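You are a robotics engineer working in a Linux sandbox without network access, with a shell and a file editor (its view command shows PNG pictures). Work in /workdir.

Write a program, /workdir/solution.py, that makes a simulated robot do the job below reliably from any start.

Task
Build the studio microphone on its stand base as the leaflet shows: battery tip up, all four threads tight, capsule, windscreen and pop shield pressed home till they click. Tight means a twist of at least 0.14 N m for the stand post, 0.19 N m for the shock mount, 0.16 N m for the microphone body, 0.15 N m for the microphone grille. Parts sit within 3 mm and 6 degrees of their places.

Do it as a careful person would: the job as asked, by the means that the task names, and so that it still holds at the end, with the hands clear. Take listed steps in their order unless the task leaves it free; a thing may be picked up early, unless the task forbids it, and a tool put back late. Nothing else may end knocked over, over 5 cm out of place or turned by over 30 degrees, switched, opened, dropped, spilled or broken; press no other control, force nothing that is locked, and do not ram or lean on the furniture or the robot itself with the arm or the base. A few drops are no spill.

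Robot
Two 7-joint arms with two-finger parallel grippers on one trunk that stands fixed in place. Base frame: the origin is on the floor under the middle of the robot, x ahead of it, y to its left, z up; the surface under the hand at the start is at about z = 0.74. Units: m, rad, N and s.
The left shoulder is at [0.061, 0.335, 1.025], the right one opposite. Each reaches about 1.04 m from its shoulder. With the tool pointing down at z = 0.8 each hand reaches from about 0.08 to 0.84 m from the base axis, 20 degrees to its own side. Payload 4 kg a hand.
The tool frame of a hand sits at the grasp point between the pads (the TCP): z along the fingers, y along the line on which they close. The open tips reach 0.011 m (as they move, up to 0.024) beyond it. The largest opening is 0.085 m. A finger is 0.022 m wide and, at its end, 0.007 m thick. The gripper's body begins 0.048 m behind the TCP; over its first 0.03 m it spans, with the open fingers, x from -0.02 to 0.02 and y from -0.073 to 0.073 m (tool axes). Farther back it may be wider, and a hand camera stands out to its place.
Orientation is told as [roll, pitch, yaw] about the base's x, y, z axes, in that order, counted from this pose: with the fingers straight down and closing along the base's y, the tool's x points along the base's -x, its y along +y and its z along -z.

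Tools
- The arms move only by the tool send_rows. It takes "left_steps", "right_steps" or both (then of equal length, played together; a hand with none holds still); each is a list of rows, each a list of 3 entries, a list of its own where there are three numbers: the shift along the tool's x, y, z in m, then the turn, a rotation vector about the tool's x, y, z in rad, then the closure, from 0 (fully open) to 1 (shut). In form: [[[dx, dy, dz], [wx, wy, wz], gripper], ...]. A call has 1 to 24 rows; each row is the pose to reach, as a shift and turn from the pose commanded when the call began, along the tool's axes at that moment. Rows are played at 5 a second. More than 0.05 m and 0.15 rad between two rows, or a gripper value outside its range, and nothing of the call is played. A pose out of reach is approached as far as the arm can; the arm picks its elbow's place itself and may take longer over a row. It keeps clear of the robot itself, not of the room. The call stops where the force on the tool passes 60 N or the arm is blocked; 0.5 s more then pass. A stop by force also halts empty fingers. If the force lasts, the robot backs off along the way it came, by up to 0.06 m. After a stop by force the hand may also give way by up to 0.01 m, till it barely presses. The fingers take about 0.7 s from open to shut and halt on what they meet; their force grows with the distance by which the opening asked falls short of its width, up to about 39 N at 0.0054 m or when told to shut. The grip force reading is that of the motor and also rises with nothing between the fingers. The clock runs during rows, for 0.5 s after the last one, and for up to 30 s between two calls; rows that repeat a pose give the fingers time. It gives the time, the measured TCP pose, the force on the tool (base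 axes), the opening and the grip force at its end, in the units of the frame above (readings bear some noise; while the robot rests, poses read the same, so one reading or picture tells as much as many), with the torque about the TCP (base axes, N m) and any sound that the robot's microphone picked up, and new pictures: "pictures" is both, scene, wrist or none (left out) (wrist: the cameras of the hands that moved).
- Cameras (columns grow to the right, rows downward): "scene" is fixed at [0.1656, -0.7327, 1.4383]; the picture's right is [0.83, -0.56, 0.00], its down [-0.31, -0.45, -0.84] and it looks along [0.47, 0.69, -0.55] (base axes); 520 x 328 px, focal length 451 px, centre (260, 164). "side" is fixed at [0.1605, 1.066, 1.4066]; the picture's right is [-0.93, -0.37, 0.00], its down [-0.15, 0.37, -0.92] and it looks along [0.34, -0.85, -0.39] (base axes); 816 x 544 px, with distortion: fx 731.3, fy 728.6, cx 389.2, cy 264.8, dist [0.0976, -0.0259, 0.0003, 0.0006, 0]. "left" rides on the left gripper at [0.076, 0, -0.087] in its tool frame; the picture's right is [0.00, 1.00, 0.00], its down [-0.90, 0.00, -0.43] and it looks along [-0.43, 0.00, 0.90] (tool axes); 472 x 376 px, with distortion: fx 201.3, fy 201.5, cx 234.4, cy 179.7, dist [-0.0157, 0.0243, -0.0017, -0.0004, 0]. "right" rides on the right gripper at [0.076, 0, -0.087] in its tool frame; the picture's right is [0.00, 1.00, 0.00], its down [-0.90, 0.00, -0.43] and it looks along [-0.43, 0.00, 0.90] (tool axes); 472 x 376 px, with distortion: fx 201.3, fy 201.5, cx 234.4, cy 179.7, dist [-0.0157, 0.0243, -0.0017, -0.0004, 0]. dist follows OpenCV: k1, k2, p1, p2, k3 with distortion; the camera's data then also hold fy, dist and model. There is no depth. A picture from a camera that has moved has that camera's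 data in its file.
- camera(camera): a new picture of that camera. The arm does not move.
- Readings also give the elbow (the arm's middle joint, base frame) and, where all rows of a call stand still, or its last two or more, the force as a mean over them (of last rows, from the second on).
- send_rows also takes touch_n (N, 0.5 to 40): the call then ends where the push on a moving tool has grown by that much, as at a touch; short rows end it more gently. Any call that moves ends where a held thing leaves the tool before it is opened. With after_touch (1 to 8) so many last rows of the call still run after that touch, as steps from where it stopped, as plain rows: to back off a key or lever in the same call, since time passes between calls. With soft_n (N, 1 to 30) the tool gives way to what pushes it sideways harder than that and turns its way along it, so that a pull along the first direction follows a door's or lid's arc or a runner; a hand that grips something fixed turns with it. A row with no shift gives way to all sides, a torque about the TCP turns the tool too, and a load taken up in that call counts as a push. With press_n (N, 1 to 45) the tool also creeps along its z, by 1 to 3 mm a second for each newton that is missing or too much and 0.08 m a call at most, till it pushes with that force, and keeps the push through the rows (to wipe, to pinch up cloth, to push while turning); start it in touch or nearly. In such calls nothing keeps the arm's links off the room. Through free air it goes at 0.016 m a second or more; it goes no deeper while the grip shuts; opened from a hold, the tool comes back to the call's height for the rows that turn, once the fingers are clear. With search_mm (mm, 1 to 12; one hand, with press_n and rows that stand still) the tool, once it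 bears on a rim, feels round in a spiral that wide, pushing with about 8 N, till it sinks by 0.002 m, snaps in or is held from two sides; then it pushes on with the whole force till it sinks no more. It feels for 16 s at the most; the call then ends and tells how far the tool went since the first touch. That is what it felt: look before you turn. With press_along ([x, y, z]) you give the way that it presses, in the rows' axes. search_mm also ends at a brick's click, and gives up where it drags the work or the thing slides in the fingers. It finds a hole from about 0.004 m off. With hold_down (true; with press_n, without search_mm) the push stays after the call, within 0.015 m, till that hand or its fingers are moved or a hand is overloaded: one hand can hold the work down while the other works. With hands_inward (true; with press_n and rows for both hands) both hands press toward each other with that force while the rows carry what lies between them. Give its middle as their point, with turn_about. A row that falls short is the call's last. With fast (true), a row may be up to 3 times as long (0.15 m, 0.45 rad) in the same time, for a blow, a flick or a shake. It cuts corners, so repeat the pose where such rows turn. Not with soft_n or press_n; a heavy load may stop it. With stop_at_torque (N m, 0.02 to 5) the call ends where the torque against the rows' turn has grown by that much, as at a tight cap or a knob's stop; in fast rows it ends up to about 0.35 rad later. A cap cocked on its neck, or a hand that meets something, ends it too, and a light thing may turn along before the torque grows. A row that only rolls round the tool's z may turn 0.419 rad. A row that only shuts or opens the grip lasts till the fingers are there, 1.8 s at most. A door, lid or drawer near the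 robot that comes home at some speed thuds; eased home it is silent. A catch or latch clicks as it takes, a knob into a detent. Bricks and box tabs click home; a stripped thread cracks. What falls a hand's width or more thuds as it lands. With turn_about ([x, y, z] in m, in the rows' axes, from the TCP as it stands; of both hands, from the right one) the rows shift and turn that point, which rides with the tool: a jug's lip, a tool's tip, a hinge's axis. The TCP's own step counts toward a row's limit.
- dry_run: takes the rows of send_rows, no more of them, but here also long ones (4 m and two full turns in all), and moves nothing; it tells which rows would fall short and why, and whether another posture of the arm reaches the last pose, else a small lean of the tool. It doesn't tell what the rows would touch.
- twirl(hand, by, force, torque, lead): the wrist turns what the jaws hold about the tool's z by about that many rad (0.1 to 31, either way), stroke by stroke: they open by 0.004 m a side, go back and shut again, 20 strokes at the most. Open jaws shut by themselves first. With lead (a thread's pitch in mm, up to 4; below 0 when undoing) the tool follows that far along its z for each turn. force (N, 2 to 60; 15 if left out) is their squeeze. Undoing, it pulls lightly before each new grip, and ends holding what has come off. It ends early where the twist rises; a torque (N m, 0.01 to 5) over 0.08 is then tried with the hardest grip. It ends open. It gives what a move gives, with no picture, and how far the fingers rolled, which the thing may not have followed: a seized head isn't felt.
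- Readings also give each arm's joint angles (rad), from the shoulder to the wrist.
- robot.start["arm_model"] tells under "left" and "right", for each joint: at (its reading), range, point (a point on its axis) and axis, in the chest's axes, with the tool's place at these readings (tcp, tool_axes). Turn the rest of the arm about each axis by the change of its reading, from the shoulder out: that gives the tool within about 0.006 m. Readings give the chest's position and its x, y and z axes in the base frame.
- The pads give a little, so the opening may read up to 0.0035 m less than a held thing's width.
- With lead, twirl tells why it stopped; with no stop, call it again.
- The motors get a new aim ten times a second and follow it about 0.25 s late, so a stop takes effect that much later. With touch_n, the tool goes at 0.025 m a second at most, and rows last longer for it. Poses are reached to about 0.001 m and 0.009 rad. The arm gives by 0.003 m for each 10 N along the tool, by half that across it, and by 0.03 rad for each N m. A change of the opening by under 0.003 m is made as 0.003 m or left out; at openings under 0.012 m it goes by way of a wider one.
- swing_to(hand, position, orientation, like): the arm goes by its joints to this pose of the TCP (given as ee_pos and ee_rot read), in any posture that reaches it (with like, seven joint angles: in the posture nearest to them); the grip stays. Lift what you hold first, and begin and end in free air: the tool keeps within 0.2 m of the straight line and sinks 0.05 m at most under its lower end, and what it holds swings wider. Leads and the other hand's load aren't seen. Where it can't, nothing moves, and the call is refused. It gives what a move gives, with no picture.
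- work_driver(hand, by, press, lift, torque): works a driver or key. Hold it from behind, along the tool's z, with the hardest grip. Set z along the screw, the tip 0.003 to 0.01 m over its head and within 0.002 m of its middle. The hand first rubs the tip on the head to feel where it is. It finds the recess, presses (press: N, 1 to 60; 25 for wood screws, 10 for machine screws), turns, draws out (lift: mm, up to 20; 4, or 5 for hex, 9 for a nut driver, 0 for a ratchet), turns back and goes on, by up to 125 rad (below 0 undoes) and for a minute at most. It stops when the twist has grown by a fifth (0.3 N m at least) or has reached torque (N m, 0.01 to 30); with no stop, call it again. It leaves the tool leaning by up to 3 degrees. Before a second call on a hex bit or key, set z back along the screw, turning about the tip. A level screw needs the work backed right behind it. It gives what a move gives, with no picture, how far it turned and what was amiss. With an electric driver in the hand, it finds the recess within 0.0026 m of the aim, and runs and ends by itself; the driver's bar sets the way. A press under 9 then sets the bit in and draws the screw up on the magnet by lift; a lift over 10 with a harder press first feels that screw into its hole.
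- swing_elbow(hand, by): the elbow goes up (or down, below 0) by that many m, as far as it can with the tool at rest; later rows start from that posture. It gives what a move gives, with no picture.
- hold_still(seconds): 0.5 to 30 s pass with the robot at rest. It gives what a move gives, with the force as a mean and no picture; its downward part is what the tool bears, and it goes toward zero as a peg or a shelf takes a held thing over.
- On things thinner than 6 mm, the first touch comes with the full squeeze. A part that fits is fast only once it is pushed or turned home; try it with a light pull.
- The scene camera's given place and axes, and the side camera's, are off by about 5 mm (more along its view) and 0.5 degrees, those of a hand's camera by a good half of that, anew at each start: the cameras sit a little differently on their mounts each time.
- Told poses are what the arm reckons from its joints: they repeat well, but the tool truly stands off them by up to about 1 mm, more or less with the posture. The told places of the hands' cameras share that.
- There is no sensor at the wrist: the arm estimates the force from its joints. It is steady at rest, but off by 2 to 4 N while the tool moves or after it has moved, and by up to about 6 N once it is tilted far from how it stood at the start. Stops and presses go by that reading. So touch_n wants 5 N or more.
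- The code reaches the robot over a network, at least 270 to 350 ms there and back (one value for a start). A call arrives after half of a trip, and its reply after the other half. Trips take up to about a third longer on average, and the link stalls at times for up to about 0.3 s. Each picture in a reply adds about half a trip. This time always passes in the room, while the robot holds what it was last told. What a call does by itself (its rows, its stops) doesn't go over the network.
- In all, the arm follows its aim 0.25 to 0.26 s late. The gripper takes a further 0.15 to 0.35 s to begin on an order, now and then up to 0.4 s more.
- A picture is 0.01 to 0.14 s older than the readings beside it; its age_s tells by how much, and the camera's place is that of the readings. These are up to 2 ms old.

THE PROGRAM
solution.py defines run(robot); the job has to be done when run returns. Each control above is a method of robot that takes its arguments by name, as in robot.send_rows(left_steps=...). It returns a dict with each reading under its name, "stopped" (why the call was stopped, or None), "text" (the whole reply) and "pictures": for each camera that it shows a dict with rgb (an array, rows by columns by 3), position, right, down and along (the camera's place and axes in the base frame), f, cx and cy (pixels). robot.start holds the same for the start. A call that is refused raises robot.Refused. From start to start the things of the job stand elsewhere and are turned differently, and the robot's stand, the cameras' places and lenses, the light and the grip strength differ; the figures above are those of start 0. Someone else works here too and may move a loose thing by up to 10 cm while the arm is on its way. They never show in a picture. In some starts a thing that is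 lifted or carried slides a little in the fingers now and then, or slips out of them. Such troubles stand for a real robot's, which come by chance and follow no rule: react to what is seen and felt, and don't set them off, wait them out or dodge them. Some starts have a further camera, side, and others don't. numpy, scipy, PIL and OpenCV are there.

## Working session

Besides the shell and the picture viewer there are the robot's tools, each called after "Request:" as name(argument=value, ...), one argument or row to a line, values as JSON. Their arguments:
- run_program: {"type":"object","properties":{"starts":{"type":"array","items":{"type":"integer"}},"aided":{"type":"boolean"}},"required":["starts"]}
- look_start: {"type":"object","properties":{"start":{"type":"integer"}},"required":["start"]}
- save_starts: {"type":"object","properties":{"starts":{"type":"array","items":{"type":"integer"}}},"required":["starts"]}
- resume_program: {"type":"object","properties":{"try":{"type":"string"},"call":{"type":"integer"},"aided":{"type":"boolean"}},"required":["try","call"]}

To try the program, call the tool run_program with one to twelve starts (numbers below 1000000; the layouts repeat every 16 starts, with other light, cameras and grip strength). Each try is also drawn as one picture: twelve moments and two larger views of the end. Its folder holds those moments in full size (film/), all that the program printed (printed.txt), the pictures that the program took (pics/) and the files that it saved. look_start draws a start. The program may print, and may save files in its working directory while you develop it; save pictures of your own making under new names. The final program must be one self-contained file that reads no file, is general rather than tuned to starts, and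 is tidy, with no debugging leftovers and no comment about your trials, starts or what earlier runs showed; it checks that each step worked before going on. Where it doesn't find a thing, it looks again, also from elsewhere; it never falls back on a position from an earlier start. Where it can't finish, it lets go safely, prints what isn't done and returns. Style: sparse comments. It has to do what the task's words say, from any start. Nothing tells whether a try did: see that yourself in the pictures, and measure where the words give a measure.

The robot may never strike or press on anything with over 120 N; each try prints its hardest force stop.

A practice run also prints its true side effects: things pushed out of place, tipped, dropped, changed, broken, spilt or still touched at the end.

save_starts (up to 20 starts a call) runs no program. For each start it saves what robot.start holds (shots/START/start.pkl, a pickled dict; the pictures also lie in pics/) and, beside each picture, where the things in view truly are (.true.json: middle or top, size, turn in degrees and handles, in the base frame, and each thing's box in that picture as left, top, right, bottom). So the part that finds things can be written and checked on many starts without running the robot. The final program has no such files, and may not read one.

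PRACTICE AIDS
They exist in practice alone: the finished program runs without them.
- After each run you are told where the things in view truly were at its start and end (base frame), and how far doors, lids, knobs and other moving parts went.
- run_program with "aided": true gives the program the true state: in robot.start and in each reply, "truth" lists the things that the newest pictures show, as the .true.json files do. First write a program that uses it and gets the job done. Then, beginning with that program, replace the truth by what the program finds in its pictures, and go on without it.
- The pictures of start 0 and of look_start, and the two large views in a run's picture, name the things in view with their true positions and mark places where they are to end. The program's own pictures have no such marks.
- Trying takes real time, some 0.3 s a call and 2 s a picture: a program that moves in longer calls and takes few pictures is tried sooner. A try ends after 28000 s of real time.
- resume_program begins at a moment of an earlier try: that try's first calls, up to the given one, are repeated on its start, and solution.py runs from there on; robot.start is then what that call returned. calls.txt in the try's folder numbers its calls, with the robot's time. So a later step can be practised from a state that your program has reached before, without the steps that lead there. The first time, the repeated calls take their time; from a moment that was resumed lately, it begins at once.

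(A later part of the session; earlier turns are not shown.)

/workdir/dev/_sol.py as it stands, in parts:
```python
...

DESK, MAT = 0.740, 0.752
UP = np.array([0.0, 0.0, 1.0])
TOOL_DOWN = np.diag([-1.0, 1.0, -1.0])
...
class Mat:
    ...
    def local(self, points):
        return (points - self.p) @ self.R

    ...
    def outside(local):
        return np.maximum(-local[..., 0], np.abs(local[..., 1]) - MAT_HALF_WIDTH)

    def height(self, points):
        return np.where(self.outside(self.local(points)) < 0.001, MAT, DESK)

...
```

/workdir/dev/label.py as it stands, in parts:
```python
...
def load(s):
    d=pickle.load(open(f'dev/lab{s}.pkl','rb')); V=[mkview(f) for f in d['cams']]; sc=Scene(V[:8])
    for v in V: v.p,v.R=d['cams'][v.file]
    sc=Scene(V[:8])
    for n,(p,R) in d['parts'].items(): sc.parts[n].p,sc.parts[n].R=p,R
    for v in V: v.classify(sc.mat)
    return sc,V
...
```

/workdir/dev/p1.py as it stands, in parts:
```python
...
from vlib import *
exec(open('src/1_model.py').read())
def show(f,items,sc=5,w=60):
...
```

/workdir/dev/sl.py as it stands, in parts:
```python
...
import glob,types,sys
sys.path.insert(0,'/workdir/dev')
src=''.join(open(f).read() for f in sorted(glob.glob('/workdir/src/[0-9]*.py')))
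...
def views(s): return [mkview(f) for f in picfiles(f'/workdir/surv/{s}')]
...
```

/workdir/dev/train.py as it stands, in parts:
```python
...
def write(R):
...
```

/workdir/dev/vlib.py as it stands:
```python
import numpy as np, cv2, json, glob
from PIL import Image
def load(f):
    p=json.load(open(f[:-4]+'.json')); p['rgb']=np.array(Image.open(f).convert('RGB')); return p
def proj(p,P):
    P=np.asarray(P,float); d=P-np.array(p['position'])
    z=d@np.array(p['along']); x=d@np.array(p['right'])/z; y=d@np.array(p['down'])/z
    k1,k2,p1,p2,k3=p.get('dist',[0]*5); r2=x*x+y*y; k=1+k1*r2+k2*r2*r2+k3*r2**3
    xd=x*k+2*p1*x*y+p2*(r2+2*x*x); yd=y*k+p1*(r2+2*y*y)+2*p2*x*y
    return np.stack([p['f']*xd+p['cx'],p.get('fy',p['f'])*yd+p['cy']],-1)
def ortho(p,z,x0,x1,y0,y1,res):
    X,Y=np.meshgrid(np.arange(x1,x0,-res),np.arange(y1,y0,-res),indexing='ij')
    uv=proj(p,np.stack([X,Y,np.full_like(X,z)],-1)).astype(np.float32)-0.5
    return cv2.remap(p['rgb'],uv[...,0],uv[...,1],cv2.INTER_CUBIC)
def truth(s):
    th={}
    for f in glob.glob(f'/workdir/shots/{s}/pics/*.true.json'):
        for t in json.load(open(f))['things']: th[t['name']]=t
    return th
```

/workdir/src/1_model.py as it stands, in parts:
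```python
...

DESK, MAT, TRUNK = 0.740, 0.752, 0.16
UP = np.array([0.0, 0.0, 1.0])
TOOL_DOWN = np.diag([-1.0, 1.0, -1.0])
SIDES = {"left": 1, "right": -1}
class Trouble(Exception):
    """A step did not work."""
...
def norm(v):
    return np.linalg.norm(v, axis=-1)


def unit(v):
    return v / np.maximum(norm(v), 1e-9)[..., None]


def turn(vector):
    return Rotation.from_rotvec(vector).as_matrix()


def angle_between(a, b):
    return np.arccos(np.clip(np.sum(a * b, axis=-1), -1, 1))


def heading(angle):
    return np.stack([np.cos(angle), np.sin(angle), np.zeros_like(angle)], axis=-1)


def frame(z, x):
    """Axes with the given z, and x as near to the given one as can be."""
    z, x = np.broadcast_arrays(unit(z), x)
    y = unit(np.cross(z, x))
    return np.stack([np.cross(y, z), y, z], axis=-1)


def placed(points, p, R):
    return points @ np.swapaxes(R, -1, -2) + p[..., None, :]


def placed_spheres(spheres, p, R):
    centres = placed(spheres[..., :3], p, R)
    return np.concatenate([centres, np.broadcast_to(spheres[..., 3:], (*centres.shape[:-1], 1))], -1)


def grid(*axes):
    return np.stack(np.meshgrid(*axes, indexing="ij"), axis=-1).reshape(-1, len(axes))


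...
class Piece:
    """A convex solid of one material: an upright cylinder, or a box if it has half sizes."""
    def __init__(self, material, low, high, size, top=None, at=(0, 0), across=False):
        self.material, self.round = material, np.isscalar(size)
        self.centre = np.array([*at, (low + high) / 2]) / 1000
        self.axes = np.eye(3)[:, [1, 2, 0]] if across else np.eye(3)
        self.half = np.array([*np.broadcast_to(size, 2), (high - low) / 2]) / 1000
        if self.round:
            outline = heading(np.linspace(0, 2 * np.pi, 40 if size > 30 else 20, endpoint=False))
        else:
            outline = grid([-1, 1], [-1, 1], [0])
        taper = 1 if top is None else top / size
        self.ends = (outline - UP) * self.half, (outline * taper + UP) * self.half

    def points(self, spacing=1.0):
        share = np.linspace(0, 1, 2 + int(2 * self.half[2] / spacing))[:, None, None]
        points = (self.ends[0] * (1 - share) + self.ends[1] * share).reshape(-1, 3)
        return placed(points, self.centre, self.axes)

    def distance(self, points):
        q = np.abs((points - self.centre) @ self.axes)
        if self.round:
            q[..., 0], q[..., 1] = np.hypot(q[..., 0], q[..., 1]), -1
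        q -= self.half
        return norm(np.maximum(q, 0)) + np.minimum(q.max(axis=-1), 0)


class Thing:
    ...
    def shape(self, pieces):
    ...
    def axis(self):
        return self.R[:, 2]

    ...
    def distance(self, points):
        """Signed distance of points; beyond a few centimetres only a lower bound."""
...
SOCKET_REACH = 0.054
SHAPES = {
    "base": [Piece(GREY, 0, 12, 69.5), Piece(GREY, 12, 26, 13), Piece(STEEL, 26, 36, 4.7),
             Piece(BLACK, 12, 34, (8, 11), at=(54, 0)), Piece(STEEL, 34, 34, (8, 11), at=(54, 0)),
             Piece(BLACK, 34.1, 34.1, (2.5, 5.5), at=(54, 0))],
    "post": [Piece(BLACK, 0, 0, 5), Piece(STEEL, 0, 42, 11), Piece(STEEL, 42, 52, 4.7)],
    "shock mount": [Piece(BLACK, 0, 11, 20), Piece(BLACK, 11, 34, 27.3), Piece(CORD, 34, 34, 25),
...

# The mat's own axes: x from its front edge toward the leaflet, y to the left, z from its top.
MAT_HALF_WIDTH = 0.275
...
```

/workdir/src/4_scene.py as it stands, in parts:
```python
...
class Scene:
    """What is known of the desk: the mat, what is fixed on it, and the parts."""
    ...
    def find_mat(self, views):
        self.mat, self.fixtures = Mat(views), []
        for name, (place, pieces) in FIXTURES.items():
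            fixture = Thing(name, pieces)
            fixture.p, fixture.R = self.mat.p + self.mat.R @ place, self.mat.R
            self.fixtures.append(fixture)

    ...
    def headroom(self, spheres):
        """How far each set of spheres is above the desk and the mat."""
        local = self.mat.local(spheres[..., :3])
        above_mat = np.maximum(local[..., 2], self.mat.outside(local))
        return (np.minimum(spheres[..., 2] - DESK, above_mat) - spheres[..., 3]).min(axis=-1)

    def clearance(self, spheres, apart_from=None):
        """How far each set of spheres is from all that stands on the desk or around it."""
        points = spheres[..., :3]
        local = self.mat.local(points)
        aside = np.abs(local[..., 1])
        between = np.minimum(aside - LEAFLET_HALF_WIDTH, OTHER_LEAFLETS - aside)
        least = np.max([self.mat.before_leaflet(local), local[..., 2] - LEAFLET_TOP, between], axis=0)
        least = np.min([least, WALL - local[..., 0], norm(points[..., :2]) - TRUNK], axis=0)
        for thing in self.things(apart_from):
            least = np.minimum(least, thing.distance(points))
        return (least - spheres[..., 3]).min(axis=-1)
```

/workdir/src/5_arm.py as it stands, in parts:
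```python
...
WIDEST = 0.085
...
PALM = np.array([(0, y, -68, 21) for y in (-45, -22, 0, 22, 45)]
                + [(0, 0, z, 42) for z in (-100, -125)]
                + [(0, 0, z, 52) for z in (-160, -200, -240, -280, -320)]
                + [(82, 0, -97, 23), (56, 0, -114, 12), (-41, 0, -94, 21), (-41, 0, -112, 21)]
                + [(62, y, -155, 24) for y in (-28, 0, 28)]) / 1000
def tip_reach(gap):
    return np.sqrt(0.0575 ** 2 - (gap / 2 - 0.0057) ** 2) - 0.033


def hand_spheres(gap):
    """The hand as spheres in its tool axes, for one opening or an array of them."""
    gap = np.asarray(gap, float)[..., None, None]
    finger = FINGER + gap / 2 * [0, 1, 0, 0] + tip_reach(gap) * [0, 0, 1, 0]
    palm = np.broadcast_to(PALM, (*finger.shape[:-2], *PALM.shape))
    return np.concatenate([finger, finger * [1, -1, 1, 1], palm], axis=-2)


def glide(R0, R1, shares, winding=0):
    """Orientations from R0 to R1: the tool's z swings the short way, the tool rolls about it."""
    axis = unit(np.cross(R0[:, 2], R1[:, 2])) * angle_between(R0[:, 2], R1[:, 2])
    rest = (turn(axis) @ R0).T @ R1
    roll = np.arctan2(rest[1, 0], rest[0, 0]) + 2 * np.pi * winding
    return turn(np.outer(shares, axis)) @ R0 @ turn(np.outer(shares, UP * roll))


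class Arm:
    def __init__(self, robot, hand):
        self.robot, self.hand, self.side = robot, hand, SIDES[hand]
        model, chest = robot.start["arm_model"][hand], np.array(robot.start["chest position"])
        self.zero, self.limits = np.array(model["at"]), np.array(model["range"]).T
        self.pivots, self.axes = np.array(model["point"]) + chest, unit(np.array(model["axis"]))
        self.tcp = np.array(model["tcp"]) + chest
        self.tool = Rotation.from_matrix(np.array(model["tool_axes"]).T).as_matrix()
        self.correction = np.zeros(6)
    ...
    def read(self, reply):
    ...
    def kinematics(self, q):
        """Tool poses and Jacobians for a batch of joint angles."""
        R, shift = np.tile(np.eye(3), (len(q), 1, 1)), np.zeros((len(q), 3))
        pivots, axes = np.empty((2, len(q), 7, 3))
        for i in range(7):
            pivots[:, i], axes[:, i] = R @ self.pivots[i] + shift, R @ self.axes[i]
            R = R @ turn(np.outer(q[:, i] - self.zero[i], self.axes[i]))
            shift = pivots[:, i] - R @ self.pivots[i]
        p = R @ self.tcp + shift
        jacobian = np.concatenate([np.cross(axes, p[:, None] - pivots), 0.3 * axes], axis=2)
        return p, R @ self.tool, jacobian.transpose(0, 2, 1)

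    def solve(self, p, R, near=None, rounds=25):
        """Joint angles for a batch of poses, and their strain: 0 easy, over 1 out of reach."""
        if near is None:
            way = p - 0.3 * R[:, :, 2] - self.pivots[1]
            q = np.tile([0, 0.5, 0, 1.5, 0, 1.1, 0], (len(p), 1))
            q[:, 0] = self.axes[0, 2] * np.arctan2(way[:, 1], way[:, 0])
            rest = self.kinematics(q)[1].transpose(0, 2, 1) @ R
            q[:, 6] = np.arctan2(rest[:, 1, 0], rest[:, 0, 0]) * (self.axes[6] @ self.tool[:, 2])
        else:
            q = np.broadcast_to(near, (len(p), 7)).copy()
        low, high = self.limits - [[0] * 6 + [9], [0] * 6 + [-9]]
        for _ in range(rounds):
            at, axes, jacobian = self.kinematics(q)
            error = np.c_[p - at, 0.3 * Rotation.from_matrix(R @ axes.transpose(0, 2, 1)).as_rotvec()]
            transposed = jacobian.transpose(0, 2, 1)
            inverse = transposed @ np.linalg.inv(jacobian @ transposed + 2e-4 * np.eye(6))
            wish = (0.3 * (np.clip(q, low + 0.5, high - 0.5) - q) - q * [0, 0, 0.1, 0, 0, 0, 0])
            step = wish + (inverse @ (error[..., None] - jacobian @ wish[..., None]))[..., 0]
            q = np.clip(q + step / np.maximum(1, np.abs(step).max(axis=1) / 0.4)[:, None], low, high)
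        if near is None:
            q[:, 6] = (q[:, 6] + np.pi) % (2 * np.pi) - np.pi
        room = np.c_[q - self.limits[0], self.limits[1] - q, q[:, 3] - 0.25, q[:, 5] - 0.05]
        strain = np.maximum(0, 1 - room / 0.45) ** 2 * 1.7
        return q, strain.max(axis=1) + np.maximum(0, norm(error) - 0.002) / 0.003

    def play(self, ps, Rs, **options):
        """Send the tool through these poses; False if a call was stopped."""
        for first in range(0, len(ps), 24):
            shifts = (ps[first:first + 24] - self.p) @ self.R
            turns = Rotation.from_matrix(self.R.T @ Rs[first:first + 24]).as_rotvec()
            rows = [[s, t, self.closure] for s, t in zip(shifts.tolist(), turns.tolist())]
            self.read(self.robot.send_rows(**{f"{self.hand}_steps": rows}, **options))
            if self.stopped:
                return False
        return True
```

```bash
cd /workdir; python3 - <<'E'
def sub(f,a,b):
    s=open(f).read(); assert a in s,(f,a); open(f,'w').write(s.replace(a,b,1))
s=open('src/5_arm.py').read()
s=s[:s.index('    def play(')]+'''    def forearm(self, q):
        """Spheres along the forearm, for a batch of joint angles."""
        pivots = self.kinematics(q)[3]
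        centres = pivots[:, 5:6] + (pivots[:, 3:4] - pivots[:, 5:6]) * np.linspace(0, 1, 6)[:, None]
        return np.pad(centres, ((0, 0), (0, 0), (0, 1)), constant_values=0.06)

    def play(self, ps, Rs, **options):
        """Send the tool through these poses; False if a call was stopped."""
        for first in range(0, len(ps), 24):
            shifts = (ps[first:first + 24] - self.p) @ self.R
            turns = Rotation.from_matrix(self.R.T @ Rs[first:first + 24]).as_rotvec()
            rows = [[s, t, self.closure] for s, t in zip(shifts.tolist(), turns.tolist())]
            self.read(self.robot.send_rows(**{f"{self.hand}_steps": rows}, **options))
            if self.stopped:
                return False
        return True

    def move(self, p, R=None, stride=0.02, **options):
        return self.play(*path([self.p, p], self.R, self.R if R is None else R, stride), **options)

    def settle_at(self, p, R):
        for _ in range(3):
            if norm(p - self.p) > 0.0004 or norm(R - self.R).max() > 0.004:
                self.move(p, R)

    def grip(self, gap):
        self.closure = float(np.clip(1 - gap / WIDEST, 0, 1))
        self.play(self.p[None], self.R[None])

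    def press(self, force, seconds, **options):
        rows = int(5 * seconds)
        self.play(np.tile(self.p, (rows, 1)), np.tile(self.R, (rows, 1, 1)), press_n=force, **options)
'''
open('src/5_arm.py','w').write(s)
sub('src/5_arm.py','"""Tool poses and Jacobians for a batch of joint angles."""','"""Tool poses, Jacobians and the joints\' places for a batch of joint angles."""')
sub('src/5_arm.py','jacobian.transpose(0, 2, 1)\n\n','jacobian.transpose(0, 2, 1), pivots\n\n')
sub('src/5_arm.py','at, axes, jacobian = self','at, axes, jacobian, _ = self')
s=open('src/5_arm.py').read()
a=s.index('def glide('); b=s.index('class Arm:')
s=s[:a]+'''def path(corners, R0, R1, stride, winding=0):
    """Rows of poses along the corners, with a rest at each. The tool turns on all legs but the
    first and last of three or more: its z swings the short way, and it rolls about that."""
    swing = unit(np.cross(R0[:, 2], R1[:, 2])) * angle_between(R0[:, 2], R1[:, 2])
    rest = (turn(swing) @ R0).T @ R1
    roll = np.arctan2(rest[1, 0], rest[0, 0]) + 2 * np.pi * winding
    turned = np.linspace(0, 1, 2) if len(corners) == 2 else np.r_[0, np.linspace(0, 1, len(corners) - 2), 1]
    keys = np.c_[corners, turned]
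    rows = []
    for start, end in zip(keys, keys[1:]):
        angle = (end[3] - start[3]) * np.hypot(norm(swing), roll)
        count = int(np.ceil(max(norm(end[:3] - start[:3]) / stride, angle / 0.1)))
        rows += [*np.linspace(start, end, count + 1)[1:], end]
    rows = np.array(rows)
    return rows[:, :3], turn(rows[:, 3:] * swing) @ R0 @ turn(rows[:, 3:] * UP * roll)


'''+s[b:]
open('src/5_arm.py','w').write(s)
E
cat > src/6_plan.py <<'E'


# ---------------------------------------------------------------- planning

FITTER = "right"
SOCKET_HEADING = np.radians(-60)
STAND_OFF = 0.07
FIT, STAND, LAY, SHIFT = range(4)
PROGRESS_COST = np.array([0.0, 1.5, 4.0, 6.5])
ROUND = np.radians(np.arange(0, 360, 15))

# In mm: the width at the grip, where the fingertips are in a grip from above, and the heights
# at which a slanted grip may cross the axis.
GRIPS = {
    "base": (26, 15, ()),
    "post": (22, 20, (22, 29)),
    "shock mount": (54, 13, (22,)),
    "body": (44, 42, (42, 33, 52)),
    "battery": (14, 38, (26, 18, 34)),
    "capsule": (26.5, 6, (15,)),
    "grille": (43, 18, (26, 34)),
    "windscreen": (57, 18, (26, 34)),
    "pop shield": (16, None, (40, 46)),
}


@dataclass
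class Grasp:
    arm: Arm
    part: Thing
    p: np.ndarray
    R: np.ndarray
    width: float
    opening: float
    use: int

    @property
    def before(self):
        return self.p - STAND_OFF * self.R[:, 2]

    def holding(self, p, R):
        """The tool's poses that bring the part, as it stands in this grasp, to p and R."""
        change = R @ self.part.R.T
        return p + change @ (self.p - self.part.p), change @ self.R


def crowding(distance, scale):
    return 4 * np.exp(-np.maximum(distance, -5 * scale) / scale)


def grips(part):
    """Ways to hold the part, in its own axes: fingertips, tool axes, width, use and cost."""
    width, top, levels = GRIPS[part.name]
    rows = [(0, top, 0, FIT), (0, top, 0, STAND)] if top else []
    for slant, level, depth in grid([15, 30, 45, 55, 62, 68, 80, 90, 105, 120, 130, 145, 180],
                                    levels, [0, 5, 12]):
        use = STAND if slant < 70 else LAY if slant < 160 else SHIFT
        if part.round or 40 < slant < 70:
            rows.append((slant, level, depth, use if part.round else FIT))
    row, around, flip = grid(range(len(rows)), ROUND if top else [0, np.pi], [1, -1]).T
    slant, level, depth, use = np.array(rows)[row.astype(int)].T
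    slant, radial = np.radians(slant)[:, None], heading(around)
    along = -np.cos(slant) * UP - np.sin(slant) * radial
    closing = flip[:, None] * np.cross(UP, radial)
    tips = (UP * level[:, None] + along * depth[:, None]) / 1000
    widths = np.full(len(tips), width / 1000)
    cost = (slant[:, 0] > 0) * (0.5 - depth / 24 + np.abs(level - (*levels, 0)[0]) / 20)
    if part.round and part.length < WIDEST - 0.005:
        around, flip, depth = grid(ROUND, [1, -1], [0.004, 0.009]).T
        along = np.r_[along, heading(around)]
        closing = np.r_[closing, flip[:, None] * UP]
        tips = np.r_[tips, UP * part.length / 2 + heading(around) * depth[:, None]]
        widths = np.r_[widths, np.full(len(depth), part.length)]
        use, cost = np.r_[use, np.full(len(depth), LAY)], np.r_[cost, 1 - 50 * depth]
    use = use.astype(int)
    return tips, frame(along, np.cross(closing, along)), widths, use, cost + PROGRESS_COST[use]


def plan_grasp(scene, arms, part, failed=()):
    """The best grasp that brings the part nearer to being fitted."""
    tips, R, width, use, cost = grips(part)
    R, tips = part.R @ R, placed(tips, part.p, part.R)
    p = tips - R[:, :, 2] * tip_reach(width)[:, None]
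    lean = angle_between(R[:, :, 2], -UP)
    closed = placed_spheres(hand_spheres(width), p, R)
    cost += crowding(scene.headroom(closed) + 0.001, 0.001) + 0.5 * lean ** 2
    cost += crowding((part.distance(closed[:, -len(PALM):, :3]) - PALM[:, 3]).min(axis=1), 0.003)
    if part.round:
        cost[(use == FIT) & (not scene.stands(part))] = np.inf
    for grasp in failed:
        cost += 3 * np.exp(-norm(p - grasp.p) / 0.02 - norm(R - grasp.R).max(axis=1) / 0.5)
    index, margin = grid(np.flatnonzero((cost < 12) & (lean < 1.22)), [0.004, 0.007, 0.012]).T
    p, R, width, use, cost = (values[index.astype(int)] for values in (p, R, width, use, cost))
    opening = np.minimum(width + 2 * margin, WIDEST)
    hand = placed_spheres(hand_spheres(opening), p, R)
    sweep = [hand - np.pad(R[:, None, :, 2] * back, ((0, 0), (0, 0), (0, 1)))
             for back in (0, 0.009, 0.025, 0.045, STAND_OFF)]
    sweep += [placed_spheres(hand_spheres(width), p + UP * lift, R) for lift in (0, 0.025)]
    cost += crowding(np.min([scene.clearance(spheres, part) for spheres in sweep], axis=0), 0.004)
    cost += crowding((opening - width) / 2, 0.002)

    options = []
    short = np.argsort(cost)[:500]
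    for arm in arms:
        q, strain = arm.solve(p[short], R[short])
        strain = np.maximum(strain, arm.solve(p[short] - STAND_OFF * R[short, :, 2], R[short], q, 6)[1])
        strain[scene.clearance(arm.forearm(q)) < 0.01] = np.inf
        strain[(use[short] == FIT) & (arm.hand != FITTER)] = np.inf
        away = norm(p[short] - STAND_OFF * R[short, :, 2] - arm.p) + 0.05 * norm(R[short] - arm.R).max(axis=1)
        total = cost[short] + strain + 0.4 * np.minimum(away / 0.05, 1) + 0.3 * (arm.hand != FITTER)
        options += [(total[k], Grasp(arm, part, p[i], R[i], width[i], opening[i], use[i]))
                    for k, i in enumerate(short) if strain[k] < 1]
    hopeless = set()
    for total, grasp in sorted(options, key=lambda option: option[0]):
        kind = grasp.arm, grasp.use, *np.round(part.axis @ np.c_[grasp.R, grasp.p], 3)
        if total < 16 and kind not in hopeless:
            if can_fit(scene, grasp) if grasp.use == FIT else plan_place(scene, grasp):
                grasp.total = total
                return grasp
            if part.round and grasp.use != FIT:
                hopeless.add(kind)
    raise Trouble(f"the {part.name} is out of the hands' reach")


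def rolled(R, angle):
    return R @ turn(UP * np.asarray(angle)[..., None])


def can_fit(scene, grasp):
    """Whether the hand can centre the part by a crosswise grip, and bring it to its seat."""
    part, arm = grasp.part, grasp.arm
    if part.name == "base":
        return False
    if not part.round:
        p, R = grasp.holding(*scene.seat(part, grasp.R[:, 2]))
        spheres = placed_spheres(hand_spheres(0.04), p, R)
        return (arm.solve(np.array([p, p + 0.06 * UP]), np.array([R, R]))[1].max() < 1
                and scene.headroom(spheres) > 0.005)
    R = rolled(grasp.R, np.linspace(0, np.pi / 2, 7))
    p = np.tile(grasp.p, (7, 1))
    spheres = placed_spheres(hand_spheres(grasp.opening), p, R)
    return scene.clearance(spheres, part).min() > 0.006 and arm.solve(p, R)[1].max() < 0.7


def plan_place(scene, grasp):
    """Where to set the grasped part down in the open, as its (p, R), or None."""
    part, arm, mat = grasp.part, grasp.arm, scene.mat
    if part is scene.base:
        spots = placed(grid([-0.125, -0.105], np.arange(-0.24, 0.2, 0.02), [0]), mat.p, mat.R)
        turns = turn(UP * SOCKET_HEADING)[None]
        cost = 6 * np.abs(spots[:, 1] + 0.04)
    else:
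        spots = placed(grid([-0.14, -0.1, -0.06, 0.05, 0.08, 0.11, 0.14], np.arange(-0.2, 0.21, 0.04), [0]),
                       mat.p, mat.R)
        own = part.R.T @ grasp.R
        posture = {STAND: np.eye(3), SHIFT: TOOL_DOWN}.get(grasp.use)
        if posture is None:
            posture = frame(-own[:, 2] * [1, 1, 0], UP).T
        turns = turn(UP * ROUND[:, None]) @ posture
        cost = (2 * norm(spots - part.p) + 3 * norm(spots - scene.base.p)
                + 0.5 * (mat.height(spots) < MAT) + 10 * np.maximum(spots[:, 0] - 0.62, 0))
    spots[:, 2] = mat.height(spots)
    room = scene.clearance(np.c_[spots + 0.02 * UP, np.full(len(spots), part.radius)][:, None], part)
    cost += crowding(room, 0.02)
    spot, way = grid(np.argsort(cost)[:12], range(len(turns))).T
    R = turns[way]
    p = spots[spot] - R[:, :, 2] * [1, 1, 0] * part.length / 2
    p[:, 2] -= (R[:, 2] @ part.skin.T).min(axis=1)
    at, axes = grasp.holding(p, R)
    hand = placed_spheres(hand_spheres(min(grasp.width + 0.02, WIDEST)), at, axes)
    back = np.pad(axes[:, None, :, 2] * STAND_OFF, ((0, 0), (0, 0), (0, 1)))
    free = np.minimum(scene.clearance(hand, part), scene.clearance(hand - back, part))
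    q, strain = arm.solve(at, axes)
    for shift in (0.05 * UP, -back[:, 0, :3]):
        strain = np.maximum(strain, arm.solve(at + shift, axes, q, 6)[1])
    free = np.minimum(free, scene.clearance(arm.forearm(q), part))
    fine = (strain < 0.9) & (free > 0.008) & (room[spot] > 0.02) & (scene.headroom(hand) > 0.002)
    if not fine.any():
        return None
    cost = cost[spot] + crowding(free, 0.008) + 2 * strain + 0.15 * norm(axes - grasp.R).max(axis=1)
    best = np.where(fine, cost, np.inf).argmin()
    return p[best], R[best]


def plan_route(scene, arm, p, R):
    """Rows that take the tool up, across and down to p and R. A load is kept as low as can be."""
    spheres, held, margin = hand_spheres(arm.gap), None, 0.025
    if arm.load:
        held, margin = arm.load.part, 0.015
        skin = (placed(held.skin[::3], held.p, held.R) - arm.load.p) @ arm.load.R
        spheres = np.r_[spheres, np.pad(skin, ((0, 0), (0, 1)))]
    sideways = unit(np.cross(p - arm.p + [1e-6, 0, 0], UP))
    ways = []
    for rise, aside, arch in grid(np.arange(0, 0.37, 0.03), [0, 0.1, -0.1, 0.2, -0.2], [0, 0.08]):
        level = min(arm.p[2], p[2]) + rise
        first, last = (end + UP * max(level - end[2], 0) for end in (arm.p, p))
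        corners = np.array([arm.p, first, (first + last) / 2 + aside * sideways + arch * UP, last, p])
        ways.append((norm(np.diff(corners, axis=0)).sum() + 3 * bool(held) * corners[:, 2].max(), corners))
    best, least = None, 1.0
    for length, corners in sorted(ways, key=lambda way: way[0]):
        for winding in (0, 1, -1):
            ps, Rs = path(corners, arm.R, R, 0.025 if held else 0.04, winding)
            fault = 0.1 * abs(winding)
            if scene.mat:
                shapes = placed_spheres(spheres, ps, Rs)
                free = np.minimum(scene.clearance(shapes, held), scene.headroom(shapes) - 0.008)
                from_ends = np.minimum(norm(ps - arm.p), norm(ps - p))
                wanted = np.minimum(margin, min(free[0], free[-1]) + 0.15 * from_ends)
                fault += max(0, (wanted - free).max()) / 0.008
            if fault < least:
                q, strain = arm.solve(ps, Rs)
                fault += 2 * max(0, strain.max() - max(0.6, strain[0], strain[-1]))
                fault += np.abs(np.diff(q, axis=0)).max() > 1
                if scene.mat:
                    fault += scene.clearance(arm.forearm(q), held).min() < 0.005
            if fault < least:
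                best, least = (ps, Rs), fault
            if least < 0.15:
                return best
    if best is None:
        raise Trouble(f"the {arm.hand} arm finds no way")
    return best
E
cat >> src/4_scene.py <<'E'

    def stands(self, part):
        """Whether the part is upright, and wholly on or off the mat."""
        return (angle_between(part.axis, UP) < 0.1
                and abs(self.mat.outside(self.mat.local(part.p))) > part.radius)

    def seat(self, part, toward=None):
        """The part's place in the finished microphone; the pop shield keeps its hand outside."""
        base = self.base
        if part.round:
            return base.p + UP * SEATS[part.name].bottom, np.eye(3)
        R = base.R if toward @ part.R[:, 0] < 0 else base.R @ turn(np.pi * UP)
        return base.p + base.R[:, 0] * SOCKET_REACH + UP * SEATS[part.name].bottom, R

    def join(self, part):
        """Make the seated part one thing with the base, leaving out what is hidden."""
        seat = SEATS[part.name]
        if part.round:
            lower = [piece.cut(0, -1, seat.joint) if piece.round else piece for piece in self.base.pieces]
            upper = [piece.cut(seat.bottom, seat.joint, 1) for piece in part.pieces]
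            self.base.shape([piece for piece in lower + upper if piece])
            del self.parts[part.name]
E
python3 - <<'E'
def sub(f,a,b):
    s=open(f).read(); assert a in s,(f,a); open(f,'w').write(s.replace(a,b,1))
import os; os.chdir('/workdir')
sub('src/1_model.py','''        self.material, self.round = material, np.isscalar(size)
''','''        self.material, self.round = material, np.isscalar(size)
        self.span, self.size, self.top = np.array([low, high]), size, top
''')
sub('src/1_model.py','''    def points(self, spacing''','''    def cut(self, lift, floor, ceiling):
        """What lies between two heights of the cylinder once it is lifted, or None."""
        span = self.span + 1000 * lift
        if span[1] > 1000 * floor + 0.5 and span[0] < 1000 * ceiling + 0.5:
            return Piece(self.material, *np.clip(span, 1000 * floor, 1000 * ceiling), self.size, self.top)
        return None

    def points(self, spacing''')
sub('src/1_model.py','''# The mat's own axes''','''
@dataclass
class Seat:
    bottom: float       # of the seated part, over the bottom of the base
    joint: float        # the height from which the part shows
    entry: float        # how far over its seat it first meets the work
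    rest: float         # how far over its seat it comes to rest unforced
    pitch: float = 0.0  # of its thread, in mm
    push: float = 0.0   # the force that makes it click home


SEATS = {
    "post": Seat(0.026, 0.026, 0.010, 0.005, pitch=1.7),
    "shock mount": Seat(0.068, 0.068, 0.010, 0.005, pitch=1.7),
    "body": Seat(0.085, 0.102, 0.017, 0.0045, pitch=1.5),
    "battery": Seat(0.127, 0.163, 0.036, 0.0),
    "capsule": Seat(0.163, 0.163, 0.014, 0.0012, push=36),
    "grille": Seat(0.155, 0.155, 0.042, 0.0035, pitch=1.2),
    "windscreen": Seat(0.1665, 0.1665, 0.045, 0.045, push=20),
    "pop shield": Seat(0.016, 0.034, 0.018, 0.0013, push=32),
}

# The mat's own axes''')
E
cat > dev/t5.py <<'E'
"""offline walk through the planner on the fitted layouts"""
from sl import *
class RB: pass
def goto(sc,arm,p,R,log):
    t=time.time()
    try: ps,Rs=plan_route(sc,arm,p,R); log.append('%d/%.2f'%(len(ps),ps[:,2].max()-max(p[2],arm.p[2])))
    except Trouble: log.append('NOWAY')
    arm.p,arm.R=p,R
    if time.time()-t>1.5: log.append('slow%.0f'%(time.time()-t))
def job(s):
    cv2.setNumThreads(1)
    rb=RB(); rb.start=pickle.load(open(f'shots/{s}/start.pkl','rb')); arms=[Arm(rb,h) for h in SIDES]
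    sc=Scene(); sc.find_mat(views(s)); out=[]
    for n,(p,R) in pickle.load(open(f'dev/fit{s}.pkl','rb')).items(): sc.parts[n].p,sc.parts[n].R=p,R
    w=sc.parts['windscreen']
    if w.axis[2]<-.8: w.p,w.R=w.p+w.axis*w.length,w.R@TOOL_DOWN
    for n in SHAPES:
        part=sc.parts[n]; line=[]
        for k in range(5):
            t=time.time()
            try: g=plan_grasp(sc,arms,part)
            except Trouble as e: line.append('FAIL'); break
            a=g.arm; log=[]; dt=time.time()-t
            for o in arms:
                if o is not a: o.p,o.R=np.array([.3,.52*o.side,1.1]),turn(UP*.2*o.side)@TOOL_DOWN
            a.gap=WIDEST; goto(sc,a,g.before,g.R,log)
            c=sc.clearance(placed_spheres(hand_spheres(g.opening),g.p,g.R)[None],part)[0]
            a.p=g.p+UP*.025; a.gap=g.width; a.load=g
            d='%s %s a%d l%d m%d c%d t%.1f %.0fs'%(a.hand[0],'FSLX'[g.use],round(np.degrees(angle_between(-g.R[:,2],part.axis))),np.degrees(angle_between(-g.R[:,2],UP)),round((g.opening-g.width)*500),c*1e3,g.total,dt)
            if g.use==FIT:
                p,R=g.holding(*sc.seat(part,g.R[:,2])); goto(sc,a,p+UP*(SEATS[n].entry+.02),g.R if part.round else R,log); a.load=None; a.p=a.p+UP*.04; line.append(d+' '+' '.join(log)); break
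            P=plan_place(sc,g); p,R=g.holding(*P); goto(sc,a,p+UP*.025,R,log); part.p,part.R=P; a.load=None; a.p=p-R[:,2]*STAND_OFF
            line.append(d+' '+' '.join(log)+' >%.2f,%.2f'%tuple(part.p[:2]))
            if n=='base': break
        if n!='base': sc.join(part)
        out.append('%2d %-11s '%(s,n)+' | '.join(line))
    return '\n'.join(out)
if __name__=='__main__':
    import multiprocessing as mp
    with mp.Pool(2) as P:
        for l in P.imap(job,[int(a) for a in sys.argv[1:]] or range(16)): print(l,flush=True)
E
export OMP_NUM_THREADS=1 OPENBLAS_NUM_THREADS=1; time python3 dev/t5.py 0 3
```

```text
 0 base        r S a0 l7 m12 c89 t1.9 0s 14/0.00 20/0.00 >0.45,-0.05
 0 post        r L a90 l0 m12 c26 t5.3 0s 14/0.00 14/0.03 >0.63,0.01 | r S a68 l26 m12 c61 t2.7 0s 20/0.00 36/0.03 >0.62,-0.00 | r F a0 l0 m12 c59 t0.4 1s 30/0.00 12/0.00
 0 shock mount r S a15 l14 m12 c62 t1.9 1s 18/0.00 10/0.00 >0.62,0.04 | r F a0 l0 m12 c60 t0.3 1s 8/0.00 14/0.00
 0 body        l S a68 l21 m7 c10 t2.7 1s NOWAY 22/0.07 >0.62,0.04 | r F a0 l0 m12 c67 t0.4 2s 42/0.00 15/0.00
 0 battery     r S a30 l29 m12 c30 t2.0 2s 12/0.00 10/0.00 >0.62,0.04 | r F a0 l0 m12 c64 t0.4 2s 16/0.00 18/0.00
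 0 capsule     r L a105 l15 m12 c38 t4.7 0s 30/0.00 12/0.00 >0.60,0.00 | r S a68 l26 m12 c30 t2.9 0s 12/0.00 25/0.02 >0.62,-0.00 | r F a0 l0 m12 c41 t0.4 1s 37/0.00 16/0.00
 0 grille      r S a68 l22 m12 c22 t2.1 1s 16/0.00 45/0.02 >0.62,-0.00 | r F a0 l0 m12 c39 t0.4 2s 34/0.00 16/0.00
 0 windscreen  r F a0 l0 m12 c73 t0.4 1s 35/0.00 19/0.00
 0 pop shield  r F a55 l57 m12 c14 t1.4 0s NOWAY slow5 61/0.04
 3 base        r S a0 l0 m12 c64 t1.9 0s 14/0.00 21/0.02 >0.35,-0.04
 3 post        r S a62 l28 m12 c8 t3.6 1s 26/0.00 43/0.02 >0.55,-0.18 | r F a0 l0 m12 c70 t0.4 1s NOWAY slow5 14/0.00
 3 shock mount r S a15 l6 m12 c50 t1.9 1s 16/0.00 14/0.00 >0.52,-0.14 | r F a0 l0 m12 c67 t0.3 1s 8/0.00 14/0.00
 3 body        l S a68 l18 m12 c15 t2.4 1s 31/0.00 slow4 30/0.11 slow6 >0.52,0.06 | r S a15 l15 m12 c31 t2.0 3s 64/0.00 12/0.00 >0.52,-0.10 | r F a0 l0 m12 c48 t0.3 2s 8/0.00 15/0.00
 3 battery     r F a0 l0 m12 c52 t0.4 2s 18/0.00 23/0.00
 3 capsule     r S a62 l37 m12 c25 t2.7 0s 32/0.00 25/0.02 >0.52,-0.14 | r F a0 l0 m12 c54 t0.4 1s 36/0.00 17/0.00
 3 grille      r S a55 l35 m12 c54 t2.2 0s 14/0.00 27/0.02 >0.52,-0.14 | r F a0 l0 m12 c46 t0.4 2s 14/0.00 17/0.00
 3 windscreen  r F a0 l0 m12 c68 t0.4 1s 30/0.00 25/0.00
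 3 pop shield  FAIL
real	0m33.903s
user	0m58.663s
sys	0m1.019s
```

```bash
cd /workdir; export OMP_NUM_THREADS=1 OPENBLAS_NUM_THREADS=1; cat > dev/t6.py <<'E'
import t5
from sl import *
np.set_printoptions(precision=2,suppress=True,linewidth=200)
def goto(sc,arm,p,R,log):
    try: plan_route(sc,arm,p,R)
    except Trouble:
        print('NOWAY',arm.hand,arm.p,arm.R[:,2],'->',p,R[:,2],bool(arm.load))
        for w in(0,1,-1):
            ps,Rs=path([arm.p,p],arm.R,R,.04,w); q,s=arm.solve(ps,Rs); k=s.argmax(); print(w,len(s),q[0],q[-1],q[k],s[k].round(1),k,np.abs(np.diff(q,axis=0)).max().round(1))
    arm.p,arm.R=p,R
t5.goto=goto
for s in sys.argv[1:]: t5.job(int(s))
E
python3 dev/t6.py 0 3
```

```text
NOWAY left [0.3  0.52 1.1 ] [ 0.  0. -1.] -> [0.73 0.2  0.85] [ 0.09  0.36 -0.93] False
0 16 [-0.55  0.    0.    1.74  0.02  1.38 -2.87] [0.37 1.14 0.05 0.63 0.34 1.43 1.42] [-0.42  0.04  0.    1.76  0.04  1.32 -3.08] 1.9 1 6.1
1 53 [-0.64 -0.01 -0.    1.71  0.    1.43 -2.61] [0.37 1.14 0.05 0.63 0.34 1.43 1.42] [0.37 1.14 0.05 0.63 0.34 1.43 1.42] 0.0 51 0.1
-1 76 [-0.65 -0.01 -0.    1.71  0.    1.44 -2.79] [0.37 1.14 0.05 0.63 0.34 1.43 1.42] [0.28 0.75 0.04 1.25 0.29 1.16 3.14] 2.4 57 6.2
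NOWAY right [ 0.45 -0.05  1.05] [ 0.  0. -1.] -> [0.62 0.27 0.84] [ 0.84 -0.02 -0.53] False
0 25 [ 0.66  0.42  0.    1.33  0.03  1.35 -1.77] [1.19 1.24 0.23 0.84 0.98 0.87 1.4 ] [ 0.95  0.65  0.06  1.35  0.42  0.91 -3.11] 2.2 10 6.1
1 86 [ 0.64  0.42  0.    1.33  0.01  1.39 -1.76] [1.19 1.24 0.23 0.84 0.98 0.87 1.4 ] [1.14 0.99 0.18 1.13 0.83 0.79 3.13] 2.3 68 6.2
-1 44 [ 0.65  0.42  0.    1.33  0.01  1.38 -1.57] [1.19 1.24 0.23 0.84 0.98 0.87 1.4 ] [ 0.65  0.42  0.    1.33  0.01  1.38 -1.57] 0.0 0 0.1
NOWAY right [ 0.49 -0.12  0.83] [ 0.62 -0.62 -0.47] -> [ 0.55 -0.18  0.87] [ 0.  0. -1.] False
0 21 [1.14 0.93 0.19 1.81 1.04 1.04 0.42] [ 0.29  0.65  0.    1.55 -0.    0.95  0.5 ] [1.14 0.93 0.19 1.81 1.04 1.04 0.42] 0.0 0 0.1
1 81 [1.15 0.96 0.19 1.8  1.05 1.07 0.38] [ 0.29  0.65  0.    1.55 -0.    0.95  0.5 ] [0.72 0.64 0.12 1.8  0.62 0.73 3.12] 2.2 44 6.2
-1 50 [1.16 0.96 0.21 1.8  1.04 1.05 0.59] [ 0.29  0.65  0.    1.55 -0.    0.95  0.5 ] [0.83 0.68 0.14 1.83 0.78 0.76 3.14] 2.4 21 6.1
```

```bash
cd /workdir; export OMP_NUM_THREADS=1 OPENBLAS_NUM_THREADS=1; cat > dev/t6.py <<'E'
import t5
from sl import *
np.set_printoptions(precision=2,suppress=True,linewidth=200)
def goto(sc,arm,p,R,log):
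    try: plan_route(sc,arm,p,R)
    except Trouble:
        print('NOWAY',arm.hand,arm.p,arm.R[:,2],'->',p,R[:,2],bool(arm.load))
        for w in(0,1,-1):
            h=max(arm.p[2],p[2])+.03
            a=np.r_[arm.p[:2],h];b=np.r_[p[:2],h]
            ps,Rs=path([arm.p,a,(a+b)/2,b,p],arm.R,R,.04,w); q,s=arm.solve(ps,Rs); k=s.argmax(); sh=placed_spheres(hand_spheres(arm.gap),ps,Rs)
            print(w,len(s),q[k],s[k].round(1),k,np.abs(np.diff(q,axis=0)).max().round(1),'free',sc.clearance(sh).min().round(3),sc.clearance(sh)[[0,-1]],sc.headroom(sh).min().round(3),sc.clearance(arm.forearm(q)).min().round(3))
    arm.p,arm.R=p,R
t5.goto=goto
for s in sys.argv[1:]: t5.job(int(s))
E
python3 dev/t6.py 0 3
```

```text
NOWAY left [0.3  0.52 1.1 ] [ 0.  0. -1.] -> [0.73 0.2  0.85] [ 0.09  0.36 -0.93] False
0 27 [0.33 1.17 0.24 0.03 0.21 2.04 1.74] 45.4 16 6.1 free 0.009 [0.36 0.03] 0.082 0.113
1 65 [0.33 1.17 0.24 0.03 0.21 2.04 1.74] 45.4 54 0.2 free 0.009 [0.36 0.03] 0.082 0.113
-1 89 [0.33 1.17 0.24 0.03 0.21 2.04 1.74] 45.4 78 6.2 free 0.009 [0.36 0.03] 0.082 0.113
NOWAY right [ 0.45 -0.05  1.05] [ 0.  0. -1.] -> [0.62 0.27 0.84] [ 0.84 -0.02 -0.53] False
0 35 [ 0.96  0.59  0.04  1.05  0.4   1.22 -3.09] 2.0 13 6.2 free 0.044 [0.09 0.04] 0.05 -0.008
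1 97 [ 0.75  0.44  0.01  1.19  0.11  1.39 -3.14] 2.4 15 6.2 free 0.044 [0.09 0.04] 0.05 -0.009
-1 55 [1.14 1.02 0.11 0.56 0.86 1.18 1.87] 0.2 46 0.1 free 0.044 [0.09 0.04] 0.05 -0.007
NOWAY right [ 0.49 -0.12  0.83] [ 0.62 -0.62 -0.47] -> [ 0.55 -0.18  0.87] [ 0.  0. -1.] False
0 27 [1.15 0.89 0.18 1.81 1.04 1.13 0.53] 0.0 0 0.1 free 0.051 [0.05 0.06] 0.059 -0.02
1 87 [0.69 0.55 0.08 1.75 0.56 0.84 3.13] 2.3 49 6.2 free 0.051 [0.05 0.06] 0.059 -0.02
-1 57 [ 0.81  0.58  0.1   1.79  0.74  0.88 -3.1 ] 2.0 24 6.2 free 0.051 [0.05 0.06] 0.059 -0.02
```

```bash
cd /workdir; export OMP_NUM_THREADS=1 OPENBLAS_NUM_THREADS=1; cat > dev/ed.py <<'E'
import os; os.chdir('/workdir')
def sub(f,a,b):
    f=[g for g in __import__('glob').glob(f'/workdir/src/{f}*.py')][0] if isinstance(f,int) else f
    s=open(f).read(); assert s.count(a)==1,(f,s.count(a),a); open(f,'w').write(s.replace(a,b,1))
E
python3 - <<'E'
import sys; sys.path.insert(0,'dev')
from ed import *
sub(4,"""        least = np.min([least, WALL - local[..., 0], norm(points[..., :2]) - TRUNK], axis=0)
""","""        trunk = np.maximum(norm(points[..., :2]) - TRUNK_RADIUS, points[..., 2] - TRUNK_TOP)
        least = np.min([least, WALL - local[..., 0], trunk], axis=0)
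""")
sub(1,'DESK, MAT, TRUNK = 0.740, 0.752, 0.16','DESK, MAT = 0.740, 0.752\nTRUNK_RADIUS, TRUNK_TOP = 0.16, 1.1')
sub(6,'(wanted - free).max()) / 0.008','(wanted - free).max()) / (0.75 * margin)')
sub(6,"(0.5 - depth / 24 + np.abs(level - (*levels, 0)[0]) / 20)","(0.8 - depth / 24 + np.abs(level - (*levels, 0)[0]) / 20)\n    cost += 0.3 * (slant[:, 0] > 1.15) * (use == STAND)")
E
time python3 dev/t5.py > /tmp/o.txt; grep -c . /tmp/o.txt; grep -E "FAIL|NOWAY|pop| c-?[0-5] |t([5-9]|1[0-9])\.|slow" /tmp/o.txt | cut -c1-230
```

```text
144
 0 post        r L a90 l0 m12 c26 t5.3 0s 14/0.00 10/0.00 >0.63,0.01 | l S a62 l28 m12 c34 t3.1 0s 20/0.00 40/0.03 >0.62,0.04 | r F a0 l0 m12 c66 t0.4 1s 42/0.00 12/0.00
 0 capsule     r L a105 l15 m12 c38 t5.0 0s 30/0.00 12/0.00 >0.60,0.00 | r S a68 l26 m12 c30 t3.5 0s 12/0.00 25/0.02 >0.62,-0.00 | r F a0 l0 m12 c41 t0.4 1s 37/0.00 16/0.00
 0 pop shield  r F a55 l57 m12 c14 t1.7 0s NOWAY slow5 61/0.04
 1 pop shield  r F a45 l46 m12 c14 t1.5 0s 48/0.00 55/0.01
 2 post        r L a105 l30 m12 c12 t5.7 1s 14/0.00 16/0.00 >0.58,-0.01 | r L a105 l14 m12 c63 t4.7 0s 6/0.00 6/0.00 >0.58,-0.01 | r L a105 l14 m12 c63 t4.7 0s 6/0.00 6/0.00 >0.58,-0.01 | r L a105 l14 m12 c63 t4.7 0s 6/0.00 6/0.00
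 2 capsule     r S a68 l26 m12 c33 t3.2 0s 16/0.00 23/0.02 >0.60,-0.01 | r F a0 l0 m12 c38 t0.4 1s NOWAY slow5 16/0.00
 2 pop shield  r F a45 l46 m12 c14 t1.6 0s 46/0.00 55/0.01
 3 body        l S a62 l24 m12 c13 t2.8 1s 30/0.00 slow4 30/0.19 slow6 >0.52,0.06 | r S a15 l15 m12 c31 t2.3 3s 64/0.00 12/0.00 >0.52,-0.10 | r F a0 l0 m12 c48 t0.3 2s 8/0.00 15/0.00
 3 pop shield  r F a45 l46 m12 c14 t1.9 0s 42/0.00 55/0.09
 4 post        l L a90 l15 m12 c17 t5.6 0s 37/0.00 slow4 29/0.23 >0.58,0.09 | l S a62 l27 m12 c54 t3.1 0s 36/0.00 44/0.03 >0.56,0.12 | r F a0 l0 m12 c43 t0.4 2s 68/0.00 14/0.00
 4 pop shield  FAIL
 5 post        r L a105 l20 m12 c21 t5.1 1s 20/0.00 16/0.00 >0.48,0.04 | r S a62 l28 m12 c25 t2.8 0s 12/0.00 24/0.03 >0.59,0.03 | r F a0 l0 m12 c65 t0.4 1s NOWAY slow5 16/0.00
 5 capsule     r S a62 l15 m12 c34 t2.5 1s 34/0.00 22/0.03 >0.50,-0.02 | r F a0 l0 m12 c38 t0.4 1s NOWAY slow5 16/0.00
 5 pop shield  r F a45 l47 m12 c14 t1.5 0s 14/0.00 55/0.01
 6 post        r L a90 l14 m12 c18 t5.3 1s 12/0.00 22/0.06 >0.48,-0.05 | r S a62 l27 m12 c44 t2.8 1s 22/0.00 38/0.03 >0.50,-0.06 | r F a0 l0 m12 c45 t0.4 2s 20/0.00 12/0.00
 6 pop shield  FAIL
 7 post        r S a68 l26 m7 c4 t5.3 0s 28/0.00 48/0.18 slow3 >0.62,-0.11 | r F a0 l0 m12 c67 t0.4 1s 22/0.00 12/0.00
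 7 capsule     r L a90 l29 m12 c16 t5.5 0s 14/0.00 12/0.00 >0.63,-0.09 | r S a62 l28 m12 c40 t2.7 0s 22/0.00 23/0.02 >0.62,-0.07 | r F a0 l0 m12 c41 t0.4 1s 18/0.00 16/0.00
 7 pop shield  r F a45 l47 m12 c14 t1.6 0s 16/0.00 55/0.01
 8 post        l L a105 l10 m12 c21 t5.3 1s 64/0.00 10/0.00 >0.53,-0.09 | r S a68 l21 m12 c34 t3.3 0s 44/0.00 30/0.03 >0.55,-0.12 | r F a0 l0 m12 c62 t0.4 1s 18/0.00 12/0.00
 8 body        l S a62 l28 m12 c41 t2.7 1s 36/0.00 36/0.18 slow5 >0.54,0.08 | r S a0 l0 m12 c11 t2.1 3s 64/0.00 12/0.00 >0.55,-0.08 | r F a0 l0 m12 c48 t0.0 3s 6/0.00 15/0.00
 8 pop shield  r F a45 l46 m12 c14 t2.2 0s 34/0.00 57/0.12
 9 battery     r L a90 l14 m12 c21 t5.3 0s 22/0.00 21/0.05 >0.54,-0.14 | l S a62 l28 m12 c34 t3.4 0s 70/0.00 32/0.13 slow2 >0.52,-0.10 | r F a0 l0 m12 c48 t0.4 3s 38/0.00 16/0.01
 9 pop shield  r F a45 l47 m12 c15 t2.0 0s 42/0.00 57/0.12
10 post        r S a68 l23 m12 c42 t3.1 0s 28/0.00 52/0.03 >0.53,-0.06 | r F a0 l0 m12 c69 t0.4 1s NOWAY slow5 14/0.00
10 body        l L a90 l0 m12 c20 t5.0 1s 45/0.00 22/0.03 >0.50,0.00 | r S a62 l28 m12 c64 t2.3 1s 34/0.00 23/0.01 >0.53,-0.02 | r F a0 l0 m12 c75 t0.4 2s 41/0.00 17/0.00
10 pop shield  r F a45 l46 m12 c14 t1.5 0s 42/0.00 55/0.01
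11 post        l S a62 l35 m12 c27 t5.2 1s 24/0.00 48/0.03 >0.41,0.09 | r F a0 l0 m12 c60 t0.4 2s 54/0.00 10/0.00
11 pop shield  r F a45 l45 m12 c14 t1.7 0s 15/0.00 57/0.04
12 capsule     r L a90 l2 m12 c46 t5.0 0s 12/0.00 16/0.00 >0.59,0.01 | r L a90 l0 m12 c39 t4.6 0s 6/0.00 6/0.00 >0.59,0.05 | r L a90 l0 m12 c44 t4.6 0s 4/0.00 4/0.00 >0.59,0.05 | r L a90 l0 m12 c44 t4.6 0s 4/0.00 4/0.00 >0.59,0.05
12 pop shield  r F a55 l56 m12 c15 t1.7 0s 16/0.00 61/0.04
13 body        r L a90 l30 m12 c23 t5.3 1s 30/0.00 10/0.00 >0.52,-0.06 | l S a62 l31 m12 c20 t3.1 1s 70/0.00 53/0.02 >0.56,0.11 | r S a0 l0 m12 c13 t2.1 3s 62/0.00 12/0.00 >0.56,-0.05 | r F a0 l0 m12 c39 t0.0 3s 6/0.00 15/0.00
13 capsule     r S a68 l24 m12 c9 t3.3 1s 30/0.00 43/0.02 >0.56,-0.05 | r F a0 l0 m12 c38 t0.4 1s NOWAY slow4 16/0.00
13 pop shield  r F a45 l47 m12 c15 t1.5 0s 44/0.00 55/0.01
14 post        r L a90 l14 m12 c13 t5.4 0s 28/0.00 14/0.00 >0.61,-0.05 | r S a62 l28 m12 c35 t2.8 0s 36/0.00 42/0.03 >0.60,-0.07 | r F a0 l0 m12 c67 t0.4 1s 16/0.00 12/0.00
14 shock mount l S a0 l0 m12 c15 t2.3 1s 44/0.00 36/0.26 slow2 >0.59,-0.03 | r F a0 l0 m12 c46 t0.4 1s 42/0.00 14/0.00
14 pop shield  r F a45 l46 m12 c14 t1.6 0s 44/0.00 57/0.01
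15 capsule     l S a55 l38 m12 c4 t5.4 0s 22/0.00 24/0.08 >0.61,0.07 | r F a0 l0 m12 c38 t0.4 1s 70/0.00 16/0.00
15 pop shield  FAIL
real	3m17.141s
user	6m12.004s
sys	0m6.695s
```

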